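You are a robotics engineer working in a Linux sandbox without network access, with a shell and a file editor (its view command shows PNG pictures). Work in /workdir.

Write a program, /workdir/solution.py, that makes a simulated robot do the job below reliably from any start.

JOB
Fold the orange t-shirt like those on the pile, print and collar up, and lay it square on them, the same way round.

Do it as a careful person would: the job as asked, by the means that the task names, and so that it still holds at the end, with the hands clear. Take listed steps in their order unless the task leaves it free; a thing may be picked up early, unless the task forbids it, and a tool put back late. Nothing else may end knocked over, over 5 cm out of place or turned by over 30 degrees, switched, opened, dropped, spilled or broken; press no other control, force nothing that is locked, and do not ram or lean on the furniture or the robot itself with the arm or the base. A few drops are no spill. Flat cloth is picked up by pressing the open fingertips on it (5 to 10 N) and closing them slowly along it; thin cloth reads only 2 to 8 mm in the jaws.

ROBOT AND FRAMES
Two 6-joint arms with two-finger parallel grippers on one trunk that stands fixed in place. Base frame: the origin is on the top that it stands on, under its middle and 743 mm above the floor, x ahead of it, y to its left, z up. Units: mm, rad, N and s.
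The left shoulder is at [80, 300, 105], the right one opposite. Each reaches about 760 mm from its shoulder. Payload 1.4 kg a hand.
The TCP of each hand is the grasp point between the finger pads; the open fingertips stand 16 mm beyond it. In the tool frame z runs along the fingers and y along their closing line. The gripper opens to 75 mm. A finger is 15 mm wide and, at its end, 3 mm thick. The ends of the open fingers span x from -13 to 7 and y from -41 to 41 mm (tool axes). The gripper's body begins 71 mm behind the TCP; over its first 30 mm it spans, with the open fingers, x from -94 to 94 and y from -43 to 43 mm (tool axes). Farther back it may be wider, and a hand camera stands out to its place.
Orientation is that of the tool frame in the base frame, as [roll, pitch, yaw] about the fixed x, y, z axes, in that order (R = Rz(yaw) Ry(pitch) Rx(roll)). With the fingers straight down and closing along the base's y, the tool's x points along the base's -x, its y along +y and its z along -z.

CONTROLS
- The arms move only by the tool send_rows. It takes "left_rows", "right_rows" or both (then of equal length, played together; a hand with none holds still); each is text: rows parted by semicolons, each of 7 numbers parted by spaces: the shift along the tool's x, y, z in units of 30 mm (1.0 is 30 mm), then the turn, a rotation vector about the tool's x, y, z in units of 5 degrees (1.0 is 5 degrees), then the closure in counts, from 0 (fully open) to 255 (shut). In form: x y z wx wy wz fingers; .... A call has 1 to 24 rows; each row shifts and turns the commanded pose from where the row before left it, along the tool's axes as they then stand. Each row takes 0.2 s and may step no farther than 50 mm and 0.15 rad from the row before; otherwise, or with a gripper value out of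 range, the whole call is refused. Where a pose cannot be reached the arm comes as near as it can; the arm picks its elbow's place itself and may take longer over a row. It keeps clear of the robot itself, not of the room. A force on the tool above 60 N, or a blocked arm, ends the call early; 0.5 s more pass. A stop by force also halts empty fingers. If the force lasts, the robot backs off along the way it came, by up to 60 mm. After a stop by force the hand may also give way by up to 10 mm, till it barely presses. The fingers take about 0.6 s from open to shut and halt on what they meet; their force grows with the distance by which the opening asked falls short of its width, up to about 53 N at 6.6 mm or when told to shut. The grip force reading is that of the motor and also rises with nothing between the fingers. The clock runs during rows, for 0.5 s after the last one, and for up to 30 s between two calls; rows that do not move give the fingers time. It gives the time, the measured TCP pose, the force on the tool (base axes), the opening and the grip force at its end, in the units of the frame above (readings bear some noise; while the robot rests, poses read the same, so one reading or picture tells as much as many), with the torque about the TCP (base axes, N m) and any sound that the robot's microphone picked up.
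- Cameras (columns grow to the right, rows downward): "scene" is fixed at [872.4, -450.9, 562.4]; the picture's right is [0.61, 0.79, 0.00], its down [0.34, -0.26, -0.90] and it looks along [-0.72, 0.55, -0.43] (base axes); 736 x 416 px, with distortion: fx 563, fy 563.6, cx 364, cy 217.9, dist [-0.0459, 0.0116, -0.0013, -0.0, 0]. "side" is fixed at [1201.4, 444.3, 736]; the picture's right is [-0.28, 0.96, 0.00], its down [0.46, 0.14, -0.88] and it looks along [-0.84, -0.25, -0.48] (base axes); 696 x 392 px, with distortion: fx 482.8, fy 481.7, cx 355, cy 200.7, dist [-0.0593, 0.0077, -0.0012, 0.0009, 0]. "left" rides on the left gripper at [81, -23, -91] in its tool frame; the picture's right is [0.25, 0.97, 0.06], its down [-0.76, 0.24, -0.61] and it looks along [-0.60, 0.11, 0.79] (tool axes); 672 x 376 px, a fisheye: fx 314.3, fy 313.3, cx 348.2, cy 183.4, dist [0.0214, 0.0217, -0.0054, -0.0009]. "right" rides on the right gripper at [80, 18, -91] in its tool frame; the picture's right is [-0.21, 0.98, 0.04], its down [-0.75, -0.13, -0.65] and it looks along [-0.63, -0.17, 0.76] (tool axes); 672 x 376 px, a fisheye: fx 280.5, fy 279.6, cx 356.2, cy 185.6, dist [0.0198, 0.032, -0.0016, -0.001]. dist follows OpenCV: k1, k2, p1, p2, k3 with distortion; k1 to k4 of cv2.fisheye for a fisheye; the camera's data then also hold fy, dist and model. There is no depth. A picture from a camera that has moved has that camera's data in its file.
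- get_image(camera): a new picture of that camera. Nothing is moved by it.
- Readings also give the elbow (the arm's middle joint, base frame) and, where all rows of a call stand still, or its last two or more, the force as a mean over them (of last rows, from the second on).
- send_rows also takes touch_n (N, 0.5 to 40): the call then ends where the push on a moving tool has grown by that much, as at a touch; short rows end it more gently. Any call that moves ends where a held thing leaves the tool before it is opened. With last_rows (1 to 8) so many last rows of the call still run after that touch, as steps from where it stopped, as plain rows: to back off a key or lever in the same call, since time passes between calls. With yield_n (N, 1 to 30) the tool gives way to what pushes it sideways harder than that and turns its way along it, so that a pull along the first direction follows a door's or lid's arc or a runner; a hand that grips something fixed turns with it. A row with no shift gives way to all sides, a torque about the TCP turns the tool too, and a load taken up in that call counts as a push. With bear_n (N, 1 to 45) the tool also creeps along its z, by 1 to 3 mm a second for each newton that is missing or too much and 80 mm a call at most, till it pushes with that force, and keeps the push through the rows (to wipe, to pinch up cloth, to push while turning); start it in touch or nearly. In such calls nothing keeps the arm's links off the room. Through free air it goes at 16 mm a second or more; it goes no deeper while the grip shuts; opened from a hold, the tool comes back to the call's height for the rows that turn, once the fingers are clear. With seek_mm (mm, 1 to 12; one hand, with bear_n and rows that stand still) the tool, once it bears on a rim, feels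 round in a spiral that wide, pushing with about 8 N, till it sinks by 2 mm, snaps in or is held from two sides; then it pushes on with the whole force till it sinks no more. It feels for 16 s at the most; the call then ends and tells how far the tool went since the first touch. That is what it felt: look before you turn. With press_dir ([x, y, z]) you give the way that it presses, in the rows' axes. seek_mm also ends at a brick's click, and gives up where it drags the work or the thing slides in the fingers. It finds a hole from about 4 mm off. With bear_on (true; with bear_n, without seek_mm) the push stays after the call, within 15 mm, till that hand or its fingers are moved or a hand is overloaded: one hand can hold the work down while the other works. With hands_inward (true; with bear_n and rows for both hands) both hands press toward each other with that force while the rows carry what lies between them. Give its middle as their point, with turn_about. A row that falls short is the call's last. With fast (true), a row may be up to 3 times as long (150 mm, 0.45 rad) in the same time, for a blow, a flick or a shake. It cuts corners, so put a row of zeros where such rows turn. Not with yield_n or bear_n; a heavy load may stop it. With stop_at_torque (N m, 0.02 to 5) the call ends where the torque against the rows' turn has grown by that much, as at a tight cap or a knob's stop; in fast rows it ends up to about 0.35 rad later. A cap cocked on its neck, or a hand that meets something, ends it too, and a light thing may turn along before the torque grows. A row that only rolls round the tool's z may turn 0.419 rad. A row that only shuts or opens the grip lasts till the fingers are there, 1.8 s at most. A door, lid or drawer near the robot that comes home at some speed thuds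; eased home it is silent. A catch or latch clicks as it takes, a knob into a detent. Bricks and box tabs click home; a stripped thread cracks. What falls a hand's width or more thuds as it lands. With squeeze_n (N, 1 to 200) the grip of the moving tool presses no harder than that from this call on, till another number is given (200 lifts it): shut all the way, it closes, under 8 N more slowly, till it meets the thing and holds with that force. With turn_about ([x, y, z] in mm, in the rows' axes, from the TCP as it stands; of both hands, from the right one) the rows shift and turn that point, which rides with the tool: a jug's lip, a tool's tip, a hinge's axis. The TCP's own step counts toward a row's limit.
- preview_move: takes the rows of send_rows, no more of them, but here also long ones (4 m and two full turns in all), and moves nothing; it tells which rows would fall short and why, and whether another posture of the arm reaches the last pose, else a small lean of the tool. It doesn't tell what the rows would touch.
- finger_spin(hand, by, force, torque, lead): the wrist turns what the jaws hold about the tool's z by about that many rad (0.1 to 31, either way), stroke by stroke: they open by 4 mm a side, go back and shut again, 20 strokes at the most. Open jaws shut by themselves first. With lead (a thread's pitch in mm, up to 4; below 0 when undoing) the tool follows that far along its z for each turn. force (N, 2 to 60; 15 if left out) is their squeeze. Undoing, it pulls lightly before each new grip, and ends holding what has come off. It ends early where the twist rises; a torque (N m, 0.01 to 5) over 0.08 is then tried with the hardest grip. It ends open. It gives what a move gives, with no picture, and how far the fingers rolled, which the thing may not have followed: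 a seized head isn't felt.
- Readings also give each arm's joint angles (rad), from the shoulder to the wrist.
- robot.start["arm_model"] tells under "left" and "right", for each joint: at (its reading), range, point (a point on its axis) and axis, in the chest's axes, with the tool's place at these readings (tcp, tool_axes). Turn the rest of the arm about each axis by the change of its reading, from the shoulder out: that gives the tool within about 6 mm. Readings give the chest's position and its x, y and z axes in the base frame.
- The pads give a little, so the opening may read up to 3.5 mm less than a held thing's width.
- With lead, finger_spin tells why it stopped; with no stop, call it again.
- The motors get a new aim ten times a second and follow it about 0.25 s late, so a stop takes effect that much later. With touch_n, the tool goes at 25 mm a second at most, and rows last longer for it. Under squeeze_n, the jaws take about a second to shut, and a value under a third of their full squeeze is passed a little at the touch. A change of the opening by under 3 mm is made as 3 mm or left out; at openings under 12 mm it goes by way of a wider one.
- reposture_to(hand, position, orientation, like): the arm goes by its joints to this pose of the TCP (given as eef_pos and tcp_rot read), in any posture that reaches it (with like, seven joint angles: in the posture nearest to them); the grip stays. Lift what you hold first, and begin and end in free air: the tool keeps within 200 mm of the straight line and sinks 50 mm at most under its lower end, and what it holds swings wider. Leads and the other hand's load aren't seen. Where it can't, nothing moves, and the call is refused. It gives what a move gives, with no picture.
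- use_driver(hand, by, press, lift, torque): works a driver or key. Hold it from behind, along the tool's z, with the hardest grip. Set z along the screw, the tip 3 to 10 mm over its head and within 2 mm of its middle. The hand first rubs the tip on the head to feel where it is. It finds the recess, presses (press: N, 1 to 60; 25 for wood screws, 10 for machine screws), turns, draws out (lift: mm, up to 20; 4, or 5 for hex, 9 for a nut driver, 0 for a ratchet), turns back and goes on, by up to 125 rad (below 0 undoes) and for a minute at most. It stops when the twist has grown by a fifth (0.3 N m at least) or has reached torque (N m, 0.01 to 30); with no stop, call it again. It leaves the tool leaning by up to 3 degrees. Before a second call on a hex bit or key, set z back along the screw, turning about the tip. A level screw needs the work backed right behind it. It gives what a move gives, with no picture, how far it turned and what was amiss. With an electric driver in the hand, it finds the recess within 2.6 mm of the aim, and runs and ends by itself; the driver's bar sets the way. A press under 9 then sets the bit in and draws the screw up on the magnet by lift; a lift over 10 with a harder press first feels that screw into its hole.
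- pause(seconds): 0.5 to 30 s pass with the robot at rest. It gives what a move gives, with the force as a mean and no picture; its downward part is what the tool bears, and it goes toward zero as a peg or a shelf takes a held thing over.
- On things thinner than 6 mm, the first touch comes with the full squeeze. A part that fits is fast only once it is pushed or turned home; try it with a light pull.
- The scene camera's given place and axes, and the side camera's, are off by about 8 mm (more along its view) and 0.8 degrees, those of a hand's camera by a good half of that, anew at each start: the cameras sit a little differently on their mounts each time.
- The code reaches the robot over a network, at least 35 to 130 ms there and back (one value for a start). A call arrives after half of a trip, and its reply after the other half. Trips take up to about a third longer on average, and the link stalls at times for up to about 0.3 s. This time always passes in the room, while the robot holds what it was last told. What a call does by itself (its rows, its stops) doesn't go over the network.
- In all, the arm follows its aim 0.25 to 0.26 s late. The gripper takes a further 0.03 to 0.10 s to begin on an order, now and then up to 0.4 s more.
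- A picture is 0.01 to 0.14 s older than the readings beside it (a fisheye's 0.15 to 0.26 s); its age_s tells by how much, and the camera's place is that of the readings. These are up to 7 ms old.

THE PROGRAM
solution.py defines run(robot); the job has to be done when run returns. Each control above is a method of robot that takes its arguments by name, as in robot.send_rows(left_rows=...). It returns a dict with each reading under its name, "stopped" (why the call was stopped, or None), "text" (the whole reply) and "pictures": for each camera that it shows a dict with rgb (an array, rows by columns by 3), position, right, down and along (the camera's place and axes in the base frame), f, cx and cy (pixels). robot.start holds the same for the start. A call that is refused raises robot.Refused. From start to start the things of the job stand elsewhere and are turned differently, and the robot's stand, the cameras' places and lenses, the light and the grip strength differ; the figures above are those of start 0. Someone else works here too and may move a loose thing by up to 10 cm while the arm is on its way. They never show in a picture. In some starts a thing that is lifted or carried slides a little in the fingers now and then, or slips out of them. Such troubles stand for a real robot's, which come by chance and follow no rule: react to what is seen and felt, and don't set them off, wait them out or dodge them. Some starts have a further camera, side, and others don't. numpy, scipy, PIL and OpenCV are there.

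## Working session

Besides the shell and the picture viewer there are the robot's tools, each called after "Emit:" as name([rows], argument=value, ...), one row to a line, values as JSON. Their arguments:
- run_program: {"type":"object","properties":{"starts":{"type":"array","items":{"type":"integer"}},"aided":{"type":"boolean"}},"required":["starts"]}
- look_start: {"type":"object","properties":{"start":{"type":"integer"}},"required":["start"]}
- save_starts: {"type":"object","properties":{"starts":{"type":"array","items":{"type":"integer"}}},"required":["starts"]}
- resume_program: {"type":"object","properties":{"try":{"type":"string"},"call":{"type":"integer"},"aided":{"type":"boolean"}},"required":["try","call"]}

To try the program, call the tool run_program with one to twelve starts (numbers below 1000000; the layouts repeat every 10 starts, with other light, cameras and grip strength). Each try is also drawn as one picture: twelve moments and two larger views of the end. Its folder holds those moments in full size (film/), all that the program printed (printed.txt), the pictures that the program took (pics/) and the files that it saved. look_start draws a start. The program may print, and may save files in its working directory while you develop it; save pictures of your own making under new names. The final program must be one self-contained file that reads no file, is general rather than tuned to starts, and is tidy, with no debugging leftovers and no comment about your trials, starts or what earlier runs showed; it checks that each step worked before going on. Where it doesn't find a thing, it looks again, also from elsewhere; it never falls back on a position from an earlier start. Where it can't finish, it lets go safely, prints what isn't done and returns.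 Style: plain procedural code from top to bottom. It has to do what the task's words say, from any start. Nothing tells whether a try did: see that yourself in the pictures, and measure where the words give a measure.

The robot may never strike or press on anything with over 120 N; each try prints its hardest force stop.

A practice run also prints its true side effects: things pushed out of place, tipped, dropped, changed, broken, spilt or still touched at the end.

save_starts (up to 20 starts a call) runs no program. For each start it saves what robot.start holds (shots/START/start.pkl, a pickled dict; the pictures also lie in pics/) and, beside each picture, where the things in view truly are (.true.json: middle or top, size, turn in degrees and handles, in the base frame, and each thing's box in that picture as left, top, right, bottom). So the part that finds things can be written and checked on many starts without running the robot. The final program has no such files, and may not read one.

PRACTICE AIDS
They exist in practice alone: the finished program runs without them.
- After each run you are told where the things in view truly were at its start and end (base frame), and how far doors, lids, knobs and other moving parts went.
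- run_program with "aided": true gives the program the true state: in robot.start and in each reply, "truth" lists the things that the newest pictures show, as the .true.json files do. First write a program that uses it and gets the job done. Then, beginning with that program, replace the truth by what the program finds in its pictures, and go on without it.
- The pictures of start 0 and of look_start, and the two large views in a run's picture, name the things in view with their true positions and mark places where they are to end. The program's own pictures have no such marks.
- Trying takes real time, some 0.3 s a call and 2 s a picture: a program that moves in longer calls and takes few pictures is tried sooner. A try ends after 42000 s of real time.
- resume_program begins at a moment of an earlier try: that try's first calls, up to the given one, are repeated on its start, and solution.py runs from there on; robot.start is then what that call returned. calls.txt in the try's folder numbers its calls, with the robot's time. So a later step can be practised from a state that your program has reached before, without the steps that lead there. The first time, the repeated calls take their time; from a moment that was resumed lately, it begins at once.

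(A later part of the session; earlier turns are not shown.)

```bash
cd /workdir && cat src/a_arm.py src/b_cam.py src/c_move.py
```

```text
"""Folds the t-shirt that lies on the table and lays it on the pile of folded ones.

Lengths are in mm and angles in rad, in the base frame. The dict `rig` carries the robot and all that is known so far.
"""
import itertools
import re

import cv2
import numpy as np
from scipy import ndimage
from scipy.optimize import least_squares
from scipy.spatial import ConvexHull
from scipy.spatial.transform import Rotation

HANDS = ("left", "right")
OTHER = {"left": "right", "right": "left"}
UP = np.array([0.0, 0.0, 1.0])

# The arms: each joint's place in the link before it, its axis, and the range that is used.
BASE = {"left": np.array([60.0, 300.0]), "right": np.array([60.0, -300.0])}
LINKS = np.array([[0, 0, 104.9], [20, 0, 0], [0, 0, 264], [-60.07, 0, 244.94], [0, 0, 74.1], [0, 0, 0]], float)
AXES = np.eye(3)[[2, 1, 1, 1, 0, 2]]
TCP = np.array([44.0, 0.0, 166.2])
TIP = np.array([-2.0, 0.0, 16.0])
Q_LOW = np.array([-2.3, -0.25, 0.45, -1.45, -1.35, -2.0])
Q_HIGH = np.array([2.3, 1.9, 2.85, 1.49, 1.35, 2.0])
STIFFNESS = np.array([80.0, 80.0, 80.0, 10.0, 10.0, 10.0]) * 1000
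LINK_WEIGHTS = np.array([12.0, 9.0, 15.0])


class Unfinished(Exception):
    """The job cannot go on; the message tells why."""


# ---------------------------------------------------------------- geometry and kinematics

def unit(v):
    return np.asarray(v, float) / (np.linalg.norm(v) + 1e-12)


def heading(angle):
    return np.array([np.cos(angle), np.sin(angle)])


def left_of(v):
    return np.array([-v[1], v[0]])


def angle_of(v):
    return np.arctan2(v[1], v[0])


def wrap(angle):
    return (angle + np.pi) % (2 * np.pi) - np.pi


def turn(rotvec):
    rotvec = np.asarray(rotvec, float)
    if rotvec.ndim == 1:
        return cv2.Rodrigues(rotvec)[0]
    return Rotation.from_rotvec(rotvec.reshape(-1, 3)).as_matrix().reshape(*rotvec.shape, 3)


def turn_of(R):
    return Rotation.from_matrix(R).as_rotvec()


def link_frames(hand, q, flaws=None):
    """Places and axes of the six links. flaws: a shift and a tilt for each joint, and the give of three under load."""
    if flaws is not None:
        q = q + np.r_[0, flaws[36:39] * gravity_load(hand, q), 0, 0]
    p, R = np.zeros_like(q[..., :3]) + [*BASE[hand], 0.0], np.eye(3)
    places, frames = [], []
    for j in range(6):
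        p = p + R @ (LINKS[j] if flaws is None else LINKS[j] + flaws[6 * j:6 * j + 3])
        if flaws is not None:
            R = R @ turn(flaws[6 * j + 3:6 * j + 6])
        R = R @ turn(AXES[j] * q[..., j, None])
        places.append(p)
        frames.append(R)
    return np.array(places), np.array(frames)


def gravity_load(hand, q):
    """The rough torque (N m) of the arm's own weight on shoulder, elbow and wrist."""
    places, frames = link_frames(hand, q)
    out = np.r_[places[1:4], [places[4] + 30 * frames[5][:, 2]]] @ frames[0][:, 0]
    middles = np.array([(out[0] + out[1]) / 2, (out[1] + out[2]) / 2, out[3]])
    return np.array([LINK_WEIGHTS[j:] @ (middles[j:] - out[j]) for j in range(3)]) / 1000


def forward(hand, q, flaws=None):
    """The TCP's place and the tool's axes."""
    places, frames = link_frames(hand, q, flaws)
    return places[5] + frames[5] @ TCP, frames[5]


def inverse(hand, tip, R):
    """Joint angles of the flawless arm for places of the fingertips and tool axes. Out of reach, they leave their ranges."""
    x, y, z = np.moveaxis(tip - R @ (TCP + TIP) - [*BASE[hand], LINKS[0, 2]], -1, 0)
    bearing = np.arctan2(y, x)
    local = turn(-UP * bearing[..., None]) @ R
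    pitch = np.arctan2(local[..., 0, 2], local[..., 2, 2]) % (2 * np.pi)
    upper, fore = LINKS[2, 2], np.hypot(LINKS[3, 0], LINKS[3, 2])
    a, b = np.hypot(x, y) - LINKS[1, 0] - LINKS[4, 2] * np.sin(pitch), z - LINKS[4, 2] * np.cos(pitch)
    span = np.clip(np.hypot(a, b), 136.0, 513.3)
    bend = np.arccos((span ** 2 - upper ** 2 - fore ** 2) / (2 * upper * fore))
    shoulder = np.arctan2(a, b) - np.arctan2(fore * np.sin(bend), upper + fore * np.cos(bend))
    elbow = bend - np.arctan2(LINKS[3, 0], LINKS[3, 2])
    return np.stack([bearing, shoulder, elbow + (span - np.hypot(a, b)) / 120, pitch - shoulder - elbow,
                     -np.arcsin(np.clip(local[..., 1, 2], -1, 1)), np.arctan2(local[..., 1, 0], local[..., 1, 1])], -1)


def overreach(q, margin=0.0):
    """By how much the joints leave their ranges."""
    return np.linalg.norm(q - np.clip(q, Q_LOW + margin, Q_HIGH - margin), axis=-1)


def nearest_possible(hand, tip, q):
    """Joint angles near these, but within their ranges, that put the fingertips about there."""
    for _ in range(5):
        outward = np.maximum(Q_LOW[2] - q[..., 2:3], 0) * [0, 0, 0, 1.35, 0, 0]
        q = inverse(hand, tip, forward(hand, np.clip(q, Q_LOW, Q_HIGH) - outward)[1])
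    return np.clip(q, Q_LOW, Q_HIGH)


def tip_pose(rig, hand, q):
    """Where the fingertips and the tool's axes truly are at these motor angles."""
    p, R = forward(hand, q, rig["flaws"][hand])
    return p + R @ TIP, R


def joints_for(rig, hand, tip, R, guess=None, level=0.0):
    """Motor angles that truly put the fingertips there, with the tool as near to R as the arm allows.

    level weighs how strictly the slope of the closing line is kept.
    """
    q = np.clip(inverse(hand, tip, R) if guess is None else guess, Q_LOW, Q_HIGH)
    for _ in range(25):
        places, frames = link_frames(hand, q, rig["flaws"][hand])
        here, axes = places[5] + frames[5] @ (TCP + TIP), np.einsum("jab,jb->ja", frames, AXES)
        miss = np.r_[tip - here, 15 * turn_of(R @ frames[5].T), level * (R[2, 1] - frames[5][2, 1])]
        slopes = np.c_[np.cross(axes, here - places), 15 * axes, level * np.cross(axes, frames[5][:, 1])[:, 2]].T
        step, free = np.zeros(6), np.ones(6, bool)
        while free.any():
            part = slopes[:, free]
            step[free] = np.linalg.solve(part.T @ part + 30 * np.eye(free.sum()), part.T @ (miss - slopes[:, ~free] @ step[~free]))
            beyond = np.maximum(Q_LOW - q - step, q + step - Q_HIGH) * free
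            if beyond.max() <= 1e-9:
                break
            j = beyond.argmax()
            step[j], free[j] = np.clip(q[j] + step[j], Q_LOW[j], Q_HIGH[j]) - q[j], False
        q = q + step * min(1.0, 0.3 / (np.abs(step).max() + 1e-12))
        if np.abs(step).max() < 1e-3:
            break
    return q


# Balls that cover an arm, from its foot to the fingertips: link, place in it, radius.
ARM_BALLS = np.array([[link, x, side * y, z, radius] for link, x, y, z, radius in (
    (0, 0, 0, -60, 45), (1, 0, 0, 0, 45), (1, 0, 0, 60, 42), (1, 0, 0, 120, 41), (1, -5, 0, 200, 50), (1, -5, 0, 264, 57),
    (2, -55, 0, 15, 70), (2, -60, 0, 80, 45), (2, -60, 0, 135, 37), (2, -58, 0, 195, 38),
    (2, -60, 0, 242, 48), (3, -5, 0, 18, 47), (3, -66, 0, 54, 32), (3, -70, 0, 85, 29), (3, -82, 19, 78, 14), (4, 0, 0, 0, 35),
    (5, 0, 0, 50, 38), (5, 133, 18, 57, 13), (5, -42, 39, 106, 13), (5, 37, 48, 108, 13), (5, -5, 32, 112, 21),
    (5, 25, 32, 145, 11), (5, 43, 29, 175, 8)) for side in ((1, -1) if y else (1,))], float)
UPPER_ARM, FROM_ELBOW, FROM_WRIST, WRIST_AND_PALM, HAND = slice(0, 4), slice(6, None), slice(10, None), slice(10, -4), slice(17, None)
MAST_BALLS = np.array([[0, 0, 28, 54]] + [[-0.2 * z, 0, z, 26 + 0.03 * z] for z in range(70, 700, 45)], float)
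STAND_BALLS = np.r_[MAST_BALLS, [[60, y, 15, 45] for y in (-365, -235, 235, 365)]]


def arm_balls(hand, q):
    """Balls (x, y, z, radius) that cover the arm."""
    places, frames = link_frames(hand, q)
    links = ARM_BALLS[:, 0].astype(int)
    centres = np.moveaxis(places[links], 0, -2) + np.einsum("n...ab,nb->...na", frames[links], ARM_BALLS[:, 1:4])
    return np.concatenate([centres, np.zeros_like(centres[..., :1]) + ARM_BALLS[:, 4:]], -1)


def gap(a, b):
    """The least distance between two sets of balls."""
    a, b = a[..., :, None, :], b[..., None, :, :]
    return (np.sqrt(sum((a[..., k] - b[..., k]) ** 2 for k in range(3))) - a[..., 3] - b[..., 3]).min((-1, -2))


def own_gap(balls):
    """The least gap of an arm to the robot's stand, and of its hand to its own upper arm."""
    return np.minimum(gap(balls[..., FROM_ELBOW, :], STAND_BALLS), gap(balls[..., HAND, :], balls[..., UPPER_ARM, :]))


def clearance(joints):
    """The least gap between any parts of the robot."""
    balls = [arm_balls(hand, q) for hand, q in joints.items()]
    return np.minimum(gap(*balls), np.minimum(*map(own_gap, balls)))


def read_joints(reply, hand):
    angles = reply[hand + "_joint angles"]
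    sign = -1.0 if hand == "left" else 1.0
    return np.array([sign * angles[0], angles[1], angles[3], angles[4], sign * (angles[5] - np.pi / 2), sign * angles[6]])


def read_pose(reply, hand):
    return np.array(reply[hand + "_eef_pos"], float), Rotation.from_euler("xyz", reply[hand + "_tcp_rot"]).as_matrix()


# ---------------------------------------------------------------- cameras

# The shut fingers in a hand camera's picture: along and across them from their tips, in focal lengths.
FINGER_SIDE = np.array([[-0.04, 0.03], [0.42, 0.34], [0.5, 0.36], [0.5, 0.5], [1.2, 0.5]])
SHUT_FINGERS = np.r_[FINGER_SIDE, FINGER_SIDE[::-1] * [1, -1]]


def project(view, points):
    """Pixels of points in the base frame; far outside the picture where the camera cannot see them."""
    lens = view["lens"]
    k = [float(c) for c in lens["dist"]]
    seen = (points - view["place"].astype(points.dtype)) @ view["axes"].astype(points.dtype)
    a, b, depth = seen[..., 0], seen[..., 1], seen[..., 2]
    if lens.get("model") == "fisheye":
        r = np.sqrt(a * a + b * b) + 1e-6
        angle = np.arctan2(r, depth)
        t = angle * angle
        scale = angle * (1 + t * (k[0] + t * (k[1] + t * (k[2] + t * k[3])))) / r
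        x, y, valid = a * scale, b * scale, angle < 1.35
    else:
        a, b = a / np.maximum(depth, 1.0), b / np.maximum(depth, 1.0)
        t = np.minimum(a * a + b * b, 2.0)
        scale = 1 + t * (k[0] + t * (k[1] + t * k[4]))
        x = a * scale + 2 * k[2] * a * b + k[3] * (t + 2 * a * a)
        y = b * scale + k[2] * (t + 2 * b * b) + 2 * k[3] * a * b
        valid = (depth > 1) & (t < 1.5)
    return np.where(valid, lens["f"] * x + lens["cx"], -99), np.where(valid, lens["fy"] * y + lens["cy"], -99)


def make_grid(centre, half, step):
    """A square of places on the table; its rows run along x and its columns along y."""
    ticks = np.arange(-half, half + step / 2, step)
    xy = np.stack(np.meshgrid(centre[0] + ticks, centre[1] + ticks, indexing="ij"), -1)
    return {"xy": xy.astype(np.float32), "step": step, "corner": xy[0, 0]}


def sample(grid, layer, xy, outside=0.0):
    cells = (np.asarray(xy, float) - grid["corner"]) / grid["step"]
    return ndimage.map_coordinates(np.asarray(layer, np.float32), cells.reshape(-1, 2).T, order=1, cval=outside).reshape(cells.shape[:-1])


def from_above(view, layer, grid, z):
    """A layer of the picture as it looks from above if all lies at the height z."""
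    z = np.broadcast_to(np.asarray(z, np.float32), grid["xy"].shape[:2])
    u, v = project(view, np.dstack([grid["xy"], z]))
    return cv2.remap(view[layer], u.astype(np.float32), v.astype(np.float32), cv2.INTER_LINEAR)


def blur(layer, sigma):
    return cv2.GaussianBlur(np.asarray(layer, np.float32), (0, 0), sigma)


def disc(radius):
    return cv2.getStructuringElement(cv2.MORPH_ELLIPSE, (2 * int(radius) + 1,) * 2)


def morph(mask, operation, radius):
    return cv2.morphologyEx(mask.astype(np.uint8), operation, disc(radius)) > 0


def tones(rgb):
    """How red, how yellow and how bright each pixel is."""
    soft = np.log(blur(rgb, 0.8) + 8)
    return soft[..., 0] - soft[..., 1], soft[..., 1] - soft[..., 2], soft[..., 1]


def hidden_part(view, joints):
    """The pixels that the robot itself may cover."""
    hidden = (view["rgb"].max(2) < 12).astype(np.uint8)
    balls = [MAST_BALLS] + [arm_balls(hand, q)[:FROM_WRIST.start if hand == view["camera"] else None] for hand, q in joints.items()]
    for ball in np.vstack(balls):
        ray = unit(ball[:3] - view["place"])
        across = unit(np.cross(ray, view["axes"][:, 1]))
        rim = ball[:3] + (max(ball[3], 25) + 12) * heading(np.arange(12) * np.pi / 6).T @ [across, np.cross(ray, across)]
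        pixels = np.column_stack(project(view, rim))
        pixels = pixels[pixels[:, 0] != -99]
        if len(pixels) > 2:
            cv2.fillConvexPoly(hidden, cv2.convexHull(pixels.astype(np.int32)), 1)
    if view["camera"] in HANDS:
        p, R = forward(view["camera"], joints[view["camera"]])
        given = {"lens": view["lens"], "place": view["given"][0], "axes": view["given"][1]}
        tips, root = np.column_stack(project(given, p + np.array([TIP, [0, 0, -70]]) @ R.T))
        along = unit(root - tips) * view["lens"]["f"]
        cv2.fillPoly(hidden, [(tips + SHUT_FINGERS @ [along, left_of(along)]).astype(np.int32)], 1)
    return morph(hidden, cv2.MORPH_DILATE, 4)


def make_view(rig, camera, picture):
    """A picture with its camera's pose and its layers: orange cloth, what is seen not to be cloth, and the cloth's weave."""
    rgb = np.asarray(picture["rgb"])
    lens = {"fy": picture["f"], "dist": np.zeros(5), **{k: picture[k] for k in ("f", "fy", "cx", "cy", "dist", "model") if k in picture}}
    place, axes = np.array(picture["position"], float), np.column_stack([picture["right"], picture["down"], picture["along"]])
    view = {"camera": camera, "lens": lens, "rgb": rgb, "given": (place, axes), "play": np.zeros(6)}
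    joints = {hand: read_joints(rig["reply"], hand) for hand in HANDS}
    if camera in HANDS:
        p, R = read_pose(rig["reply"], camera)
        rig["mount"].setdefault(camera, (R.T @ (place - p), R.T @ axes))
        view["joints"] = joints[camera]
    place_view(rig, view)
    redness, yellowness, _ = tones(rgb)
    orange = morph((redness > 0.34) & (yellowness > 0.18), cv2.MORPH_ERODE, 3)
    if orange.sum() > rig["orange"].get(camera, (0, 300))[1]:
        rig["orange"][camera] = np.percentile(redness[orange], 60), orange.sum()
    view["orange"] = typical = rig["orange"].get(camera, (0.55, 0))[0]
    cloth = morph((redness > typical - 0.15) & (yellowness > 0.1), cv2.MORPH_OPEN, 1)
    cloth |= morph(cloth, cv2.MORPH_DILATE, 1) & (redness > typical - 0.33)
    hidden = hidden_part(view, joints)
    whole = cloth | ndimage.binary_fill_holes(morph(cloth, cv2.MORPH_CLOSE, 3)) & ~hidden
    inner = morph(whole, cv2.MORPH_ERODE, 1).astype(np.float32)
    shade = np.log(rgb[..., 0] + 20.0 + rgb[..., 1]).astype(np.float32)
    view["weave"] = (shade - blur(shade * inner, 4) / (blur(inner, 4) + 1e-6)) * inner
    view["cloth"], view["bare"] = whole.astype(np.float32), (~whole & ~hidden).astype(np.float32)
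    return view


def take_view(rig, camera):
    return make_view(rig, camera, rig["robot"].get_image(camera=camera)["pictures"][camera])


def camera_pose(rig, hand, q):
    flaws = rig["flaws"][hand]
    p, R = forward(hand, q, flaws)
    place, axes = rig["mount"][hand]
< truncated lines 329-401 >
...iew["axes"].T
        far = (z - view["place"][2]) / d[:, 2]
        hits = view["place"] + d * far[:, None]
        slant = d[:, :2] / d[:, 2:]
        motion = np.concatenate([np.broadcast_to(np.eye(3), (len(d), 3, 3)), np.cross(hits[:, None], np.eye(3))], 2)
        slopes.append(sign * (motion[:, :2] - slant[:, :, None] * motion[:, 2:]))
        rises.append([0, 0, 1, view["place"][1], -view["place"][0], 0])
        miss, parallax = miss + sign * hits[:, :2], parallax + sign * slant
        noise = noise + (0.55 * far / view["lens"]["f"]) ** 2 / np.abs(d[:, 2])
    slopes = np.concatenate([*slopes, parallax[:, :, None]], 2) - miss[:, :, None] * np.r_[rises[0], rises[1], -2] / heights
    along = parallax / (np.linalg.norm(parallax, axis=1, keepdims=True) + 1e-9)
    loose = 1 - np.sqrt(noise / (noise + link["spread"] ** 2 * (parallax ** 2).sum(1)))
    whiten = (np.eye(2) - loose[:, None, None] * along[:, :, None] * along[:, None]) / np.sqrt(noise)[:, None, None]
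    return (whiten @ miss[:, :, None])[:, :, 0], whiten @ slopes


def calibrate(rig, ties, play_only=False):
    """Finds the play of the joints, the flaws of arms and camera mounts, and the table's height, at which all ties agree."""
    views = list({id(v): v for link in ties for v in link["views"]}.values())
    table = np.array([rig["table"]])
    unknowns = [(table, np.array([8.0]))] + [(f, ARM_SPREAD if c in HANDS else MOUNT_SPREAD) for c, f in rig["flaws"].items()]
    unknowns += [(v["play"], PLAY_SPREAD) for v in views if v["camera"] in HANDS]
    ends = np.cumsum([len(values) for values, _ in unknowns])
    slots = {id(values): np.arange(end - len(values), end) for (values, _), end in zip(unknowns, ends)}
    spread = np.concatenate([s for _, s in unknowns])
    free = np.arange(len(spread)) >= (ends[len(rig["flaws"])] if play_only else 0)
    for _ in range(6):
        normal, pull = np.diag(spread ** -2.0), np.concatenate([values for values, _ in unknowns]) / spread ** 2
        motion = {id(v): view_twists(rig, v) for v in views}
        for link in ties:
            miss, slopes = tie_terms(rig, link)
            size = (miss ** 2).sum(1)
            link["miss"] = np.sqrt(np.median(size))
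            weight = (1 + size / max(3.0, 2 * link["miss"] ** 2))[:, None] ** -0.5
            miss, slopes = (miss * weight).ravel(), (slopes * weight[:, :, None]).reshape(-1, 13)
            spreadout = np.zeros((13, len(spread)))
            spreadout[12, 0] = 1
            for first, v in zip((0, 6), link["views"]):
                columns = np.r_[slots[id(rig["flaws"][v["camera"]])], slots.get(id(v["play"]), [])].astype(int)
                spreadout[first:first + 6, columns] = motion[id(v)].T
            used = np.flatnonzero(spreadout.any(0))
            part = spreadout[:, used]
            normal[np.ix_(used, used)] += part.T @ (slopes.T @ slopes) @ part
            pull[used] += part.T @ (slopes.T @ miss)
        step = np.zeros(len(spread))
        step[free] = -spread[free] * np.linalg.solve((normal * np.outer(spread, spread))[np.ix_(free, free)], (pull * spread)[free])
        for values, _ in unknowns:
            values += step[slots[id(values)]]
        rig["table"] = float(table[0])
        for view in views:
            place_view(rig, view)


# ---------------------------------------------------------------- maps of the cloth

def cloth_map(rig, views, centre, half, about):
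    """Outline, height over the table and colour of cloth that is about so high, from views that see it from different places."""
    grid = make_grid(centre, half, 1.5)
    levels = np.arange(max(about - 50, 0.0), about + 42, 2.5)
    window = lambda layer: cv2.blur(layer, (7, 7))
    scores = []
    for level in levels:
        layers = [[from_above(v, name, grid, rig["table"] + level) for name in ("weave", "cloth", "bare")] for v in views]
        weaves = [w - window(w) for w, _, _ in layers]
        weaves = [w / np.sqrt(window(w * w) + 2e-5) for w in weaves]
        cloths = [c for _, c, _ in layers]
        pairs = list(itertools.combinations(range(len(views)), 2))
        alike = sum(weaves[i] * weaves[j] * cloths[i] * cloths[j] for i, j in pairs)
        seen = sum(cloths[i] * cloths[j] for i, j in pairs)
        bare = np.mean([b for _, _, b in layers], 0)
        scores.append(blur(alike, 3) / (blur(seen, 3) + 0.15) - bare - (seen < 0.5))
    scores = np.array(scores)
    weights = np.exp(12 * (scores - scores.max(0)))
    weights *= np.abs(np.arange(len(levels))[:, None, None] - scores.argmax(0)) <= 1
    height = ((weights * levels[:, None, None]).sum(0) / weights.sum(0)).astype(np.float32)
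    sure = morph((scores.max(0) > 0.3) & (np.abs(height - ndimage.median_filter(height, 7)) < 4), cv2.MORPH_OPEN, 2)
    if sure.any():
        height = height[tuple(ndimage.distance_transform_edt(~sure, return_distances=False, return_indices=True))]
    rim = rig["table"] + blur(np.maximum(0.6 * height, height - 12), 5)
    cloth = sum(from_above(v, "cloth", grid, rim) for v in views)
    bare = sum(from_above(v, "bare", grid, rim) for v in views)
    shown = [from_above(v, "cloth", grid, rig["table"] + height)[..., None] + 1e-3 for v in views]
    rgb = sum(from_above(v, "rgb", grid, rig["table"] + height) * w for v, w in zip(views, shown)) / sum(shown)
    return {"grid": grid, "cloth": cloth > 0.5 + 1.5 * bare, "height": height, "sure": sure, "rgb": rgb}


# ---------------------------------------------------------------- moving the arms

PARKED = np.array([0.0, 0.0, 1.65, 1.35, 0.0, 0.0])
TRAVEL_HEIGHT = 115.0


def settle(rig, hand):
    """Makes the arm's command agree with where it stands, so that rows start from a known pose."""
    reply = rig["reply"]
    rig["joints"][hand] = read_joints(reply, hand)
    rig["unsettled"].discard(hand)
    try:
        rig["reply"] = rig["robot"].reposture_to(hand=hand, position=list(reply[hand + "_eef_pos"]), orientation=list(reply[hand + "_tcp_rot"]))
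    except rig["robot"].Refused:
        print("The %s arm goes on from its readings." % hand)


def rows_text(hand, q, way):
    """Rows that lead the tool from the motor angles q through the (motor angles, opening) entries of a way."""
    p, R = forward(hand, q)
    rows = []
    for q, opening in way:
        p1, R1 = forward(hand, q)
        step = [*(R.T @ (p1 - p) / 30), *(np.degrees(turn_of(R.T @ R1)) / 5)]
        rows.append(" ".join("%.5f" % v for v in step) + " %d" % round(np.clip(255 * (1 - opening / 75), 0, 255)))
        p, R = p1, R1
    return ";".join(rows)


def stride(hand, a, b):
    """The length of the move from the motor angles a to b, in full rows, by its quickest part."""
    poses = [forward(hand, a + t * (b - a)) for t in np.linspace(0, 1, 7)]
    return 6 * max(max(np.linalg.norm(p1 - p) / 50, np.linalg.norm(turn_of(R.T @ R1)) / 0.15) for (p, R), (p1, R1) in zip(poses, poses[1:]))


def follow(rig, ways, pace=0.9):
    """Plays ways of equal length on one or both hands. Tells whether they ran to their end."""
    for hand in [hand for hand in ways if hand in rig["unsettled"] and rig["reply"][hand + "_eef_pos"][2] > 70]:
        settle(rig, hand)
    fine = {hand: [(rig["joints"][hand], rig["opening"][hand])] for hand in ways}
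    for entries in zip(*ways.values()):
        count = int(max(stride(hand, fine[hand][-1][0], q) for hand, (q, _) in zip(ways, entries)) / pace) + 1
        for hand, (q, opening) in zip(ways, entries):
            last = fine[hand][-1][0]
            fine[hand] += [(last + (q - last) * (k + 1) / count, opening) for k in range(count)]
    for first in range(1, len(next(iter(fine.values()))), 24):
        parts = {hand: way[first:first + 24] for hand, way in fine.items()}
        rows = {hand + "_rows": rows_text(hand, rig["joints"][hand], part) for hand, part in parts.items()}
        rig["reply"] = reply = rig["robot"].send_rows(**rows, **({"fast": True} if pace > 1 else {}))
        short = dict(re.findall(r"(left|right) hand out of reach[^:]*: row (\d+)", reply["text"]))
        for hand, part in parts.items():
            rig["joints"][hand], rig["opening"][hand] = part[min([len(part), *map(int, short.values())]) - 1]
            if reply["stopped"] or hand in short:
                rig["joints"][hand] = read_joints(reply, hand)
        if reply["stopped"] or short:
            rig["unsettled"].update(ways)
            return False
    return True


def within_reach(rig, ways):
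    """Whether the robot would let the arms take these motor angles, one after the other."""
    rows = {}
    for hand, way in ways.items():
        q = rig["joints"][hand]
        rows[hand + "_rows"] = rows_text(hand, q, [(q, 40.0) for q in [*np.linspace(q, way[0], 9)[1:-1], *way]])
    try:
        text = rig["robot"].preview_move(**rows)["text"]
    except rig["robot"].Refused:
        return True
    return all(int(row) < 8 for listed in re.findall(r"fall short: row ([\d, ]+)", text) for row in listed.split(","))


def narrowness(joints, ways):
    """A cost for ways that lead from these motor angles close by other parts of the robot."""
    passed = dict(joints)
    for hand, way in ways.items():
        stops = [joints[hand]] + [q for q, _ in way]
        passed[hand] = np.vstack([np.linspace(a, b, 8)[1:] for a, b in zip(stops, stops[1:])])
    return ((np.minimum(clearance(passed) - 35, 0) / 15) ** 4).sum()


def lifted_way(rig, hand, start, goal, opening):
    """A way between motor angles on which the fingertips stay over what stands on the table."""
    ends = [tip_pose(rig, hand, q)[0] for q in (start, goal)]
    way = []
    for t in (0.12, 0.35, 0.65, 0.9):
        q = start + t * (goal - start)
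        tip, R = tip_pose(rig, hand, q)
        floor = min([rig["table"] + TRAVEL_HEIGHT] + [end[2] + np.linalg.norm((tip - end)[:2]) for end in ends])
        way.append((q if tip[2] >= floor else joints_for(rig, hand, np.r_[tip[:2], floor], R, q), opening))
    return way + [(goal, opening)]


def routes(rig, goals, openings):
    """Ways to the goals for both hands together, in turn, or by way of parking: their costs, and the ways of each stage."""
    singles = [{hand: q} for hand, q in goals.items()]
    parking = [{hand: parked(rig, hand)} for hand in HANDS]
    rolling = [{hand: np.r_[parked(rig, hand)[:5], q[5]] for hand, q in goals.items()}]
    for before, after in itertools.product(([], parking + rolling, parking[::-1] + rolling), ([goals], singles, singles[::-1])):
        joints, cost, stages = dict(rig["joints"]), 0.0, []
        for stage in before + after:
            stages.append({hand: lifted_way(rig, hand, joints[hand], q, openings.get(hand, 0.0)) for hand, q in stage.items()})
            cost += 2 + narrowness(joints, stages[-1])
            joints.update(stage)
        yield cost, stages
        if cost < 2 * len(stages) + 2:
            return


def travel(rig, goals, openings=None):
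    """Moves empty hands through free air. Where the robot stops them, they draw back and try another way. Tells whether they arrive."""
    for attempt in range(3):
        choices = sorted(routes(rig, goals, openings or {}), key=lambda route: route[0] - 3 * attempt * len(route[1]))
        if all(follow(rig, ways, pace=2.0) for ways in choices[0][1]):
            return True
        step_apart(rig)
    return False


def apart(joints):
    """Motor angles near the given ones, with the hands no lower, at which the arms stand clearer of each other and of the mast."""
    nudges = np.array([[bearing, *lift, 0, 0, 0] for bearing in (0, -0.18, 0.18) for lift in ((0, 0), (-0.12, -0.03), (0, -0.2))])
    steps = dict(zip(HANDS, np.broadcast_arrays(nudges[:, None], nudges[None])))
    half, whole = ({hand: np.clip(q + share * steps[hand].reshape(-1, 6), Q_LOW, Q_HIGH) for hand, q in joints.items()} for share in (0.4, 1))
    effort = sum(np.abs(step).sum(-1).ravel() for step in steps.values())
    best = (np.minimum(clearance(half), 45) + np.minimum(clearance(whole), 55) - 15 * effort).argmax()
    return {hand: q[best] for hand, q in whole.items()}


def step_apart(rig):
    return follow(rig, {hand: [(q, rig["opening"][hand])] for hand, q in apart(rig["joints"]).items()})


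def room_gap(rig, balls):
    """How far the balls stay inside the part of the room that is known to be free of walls."""
    return -(balls[..., :2] @ rig["room"][:, :2].T + rig["room"][:, 2] + balls[..., 3:]).max((-1, -2))


def rolling_gap(rig, hand, q):
    """The same for the arm and all that its camera sweeps when the hand rolls."""
    balls = arm_balls(hand, q)
    return room_gap(rig, np.r_[balls, [[*balls[HAND.start, :3], 140]]])


def parked(rig, hand):
    """The arm drawn in, and turned away from a wall if there may be one."""
    for bearing in np.linspace(0, -0.5 * np.sign(BASE[hand][1]), 11):
        q = np.r_[bearing, PARKED[1:5], rig["joints"][hand][5]]
        if rolling_gap(rig, hand, q) > 0:
            break
    return q


def view_joints(rig, hand, target, eye, roll):
    """Motor angles that bring the hand's camera near the place `eye`, with the target in the part that the fingers leave free."""
    others = np.r_[MAST_BALLS, arm_balls(OTHER[hand], parked(rig, OTHER[hand]))]

    def misses(q):
        place, axes = camera_pose(rig, hand, q)
        ray = unit(axes.T @ (target - place))
        balls = arm_balls(hand, q)
        room = min(gap(balls, others) - 40, gap(balls[HAND], balls[UPPER_ARM]) - 30, rolling_gap(rig, hand, q),
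                   (balls[HAND, 2] - balls[HAND, 3]).min() - TRAVEL_HEIGHT)
        return np.r_[(place - eye) / [200, 200, 70], 2 * ray[0], 4 * (ray[1] + 0.28), 2 * (q[5] - roll), min(room, 0) / 5]

    low = np.maximum(Q_LOW + 0.05, [-9, 0, 0.6, -9, -9, -9])
    guess = np.clip([angle_of(eye[:2] - BASE[hand]) / 2, 0.3, 1.2, 1.3, 0, roll], low + 0.01, Q_HIGH - 0.06)
    return least_squares(misses, guess, bounds=(low, Q_HIGH - 0.03), max_nfev=25, ftol=1e-3).x


def look(rig, hand, target, eye, roll):
    """A view of the target by this hand's camera, with the other arm parked."""
    goals = {hand: view_joints(rig, hand, np.asarray(target, float), np.asarray(eye, float), roll), OTHER[hand]: parked(rig, OTHER[hand])}
    if not travel(rig, goals):
        raise Unfinished("the %s arm is blocked" % hand)
    rig["reply"] = rig["robot"].pause(seconds=0.5)
    return take_view(rig, hand)


def make_rig(robot):
    reply = robot.start
    fixed = {camera: np.array(picture["position"][:2]) for camera, picture in reply.get("pictures", {}).items() if camera not in HANDS}
    joints = {hand: read_joints(reply, hand) for hand in HANDS}
    return {"robot": robot, "reply": reply, "first": dict(joints), "joints": joints, "unsettled": set(HANDS), "fixed": fixed,
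            "opening": {hand: reply[hand + "_gripper_width"] for hand in HANDS}, "mount": {}, "orange": {}, "table": -5.0, "failed": [], "slack": 22.0,
            "flaws": {**{hand: np.zeros(45) for hand in HANDS}, **{camera: np.zeros(6) for camera in fixed}}}
```

```bash
cd /workdir && sed -n 120,200p src/b_cam.py
```

```text
def camera_pose(rig, hand, q):
    flaws = rig["flaws"][hand]
    p, R = forward(hand, q, flaws)
    place, axes = rig["mount"][hand]
    return p + R @ (place + flaws[39:42]), R @ turn(flaws[42:45]) @ axes


def place_view(rig, view):
    """Sets the view's pose from all that is known of the flaws of its arm or mount."""
    if view["camera"] in HANDS:
        view["place"], view["axes"] = camera_pose(rig, view["camera"], view["joints"] + view["play"])
    else:
        flaws = rig["flaws"][view["camera"]]
        view["place"], view["axes"] = view["given"][0] + flaws[:3], turn(flaws[3:]) @ view["given"][1]


# ---------------------------------------------------------------- calibration on the cloth's weave

ARM_SPREAD = np.r_[np.c_[np.array([3.0, 1, 1, 1, 1, 0.7])[:, None] * np.ones(3),
                         np.radians(0.25 + AXES * np.array([0.6, 0.8, 0.8, 2.2, 2.2, 2.7])[:, None])].ravel(),
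                   np.radians([0.15, 0.25, 0.7]), [3.5] * 3, np.radians([0.4] * 3)]
MOUNT_SPREAD = np.r_[[6.0] * 3, np.radians([0.5] * 3)]
PLAY_SPREAD = np.radians([0.25, 0.15, 0.15, 0.25, 0.25, 0.35])
CLOTH_TOP = 7.0


def weave_marks(rig, view, grid, height):
    """Marks in the weave: their places on the grid, descriptors, and rays in the camera's axes."""
    z = rig["table"] + height
    picture = np.clip(128 + 1000 * from_above(view, "weave", grid, z), 0, 255).astype(np.uint8)
    mask = morph(from_above(view, "cloth", grid, z) > 0.5, cv2.MORPH_ERODE, 2).astype(np.uint8)
    keys, descriptors = cv2.SIFT_create(nfeatures=2000, contrastThreshold=0.012).detectAndCompute(picture, mask)
    xy = grid["corner"] + grid["step"] * np.array([k.pt[::-1] for k in keys]).reshape(-1, 2)
    rays = (np.c_[xy, np.full(len(xy), z)] - view["place"]) @ view["axes"]
    return {"view": view, "xy": xy, "descriptors": descriptors, "rays": rays / np.linalg.norm(rays, axis=1, keepdims=True)}


def tie(a, b, height, spread, reach):
    """The marks that two views share, if any. They lie `height` over the table, give or take `spread`."""
    if min(len(a["xy"]), len(b["xy"])) < 12:
        return []
    pairs = cv2.BFMatcher().knnMatch(a["descriptors"], b["descriptors"], 2)
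    pairs = np.array([(m.queryIdx, m.trainIdx) for m, n in pairs if m.distance < 0.78 * n.distance], int).reshape(-1, 2)
    pairs = pairs[np.linalg.norm(a["xy"][pairs[:, 0]] - b["xy"][pairs[:, 1]], axis=1) < reach]
    if len(pairs) < 12:
        return []
    agree = cv2.findHomography(a["xy"][pairs[:, 0]], b["xy"][pairs[:, 1]], cv2.RANSAC, 1.5 + spread / 8)[1]
    pairs = pairs[agree[:, 0] > 0]
    if len(pairs) < 12:
        return []
    pairs = pairs[np.random.default_rng(0).permutation(len(pairs))[:40]]
    return [{"views": (a["view"], b["view"]), "rays": (a["rays"][pairs[:, 0]], b["rays"][pairs[:, 1]]), "height": height, "spread": spread}]


def twists(point, axes):
    """Motions (shift at the origin, turn) for unit shifts along three axes and unit turns about them at a point."""
    return np.r_[np.c_[axes.T, np.zeros((3, 3))], np.c_[np.cross(point, axes.T), axes.T]]


def view_twists(rig, view):
    """How the camera moves with each flaw, and for a hand's camera with the play of each joint."""
    if view["camera"] not in HANDS:
        return twists(view["place"], np.eye(3))
    places, frames = link_frames(view["camera"], view["joints"], rig["flaws"][view["camera"]])
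    axes = np.einsum("jab,jb->ja", frames, AXES)
    joints = np.c_[np.cross(places, axes), axes]
    links = [twists(p, R) for p, R in zip(places, [np.eye(3), *frames[:5]])]
    return np.vstack([*links, joints[1:4] * gravity_load(view["camera"], view["joints"])[:, None], twists(view["place"], frames[5]), joints])


def tie_terms(rig, link):
    """A tie's misses in units of their noise, and their slopes by the motion of both cameras and by the table's height."""
    z = rig["table"] + link["height"]
    heights = sum(view["place"][2] - z for view in link["views"])
    miss, parallax, noise, slopes, rises = 0, 0, 0, [], []
    for sign, view, rays in zip((1, -1), link["views"], link["rays"]):
        d = rays @ view["axes"].T
        far = (z - view["place"][2]) / d[:, 2]
        hits = view["place"] + d * far[:, None]
```

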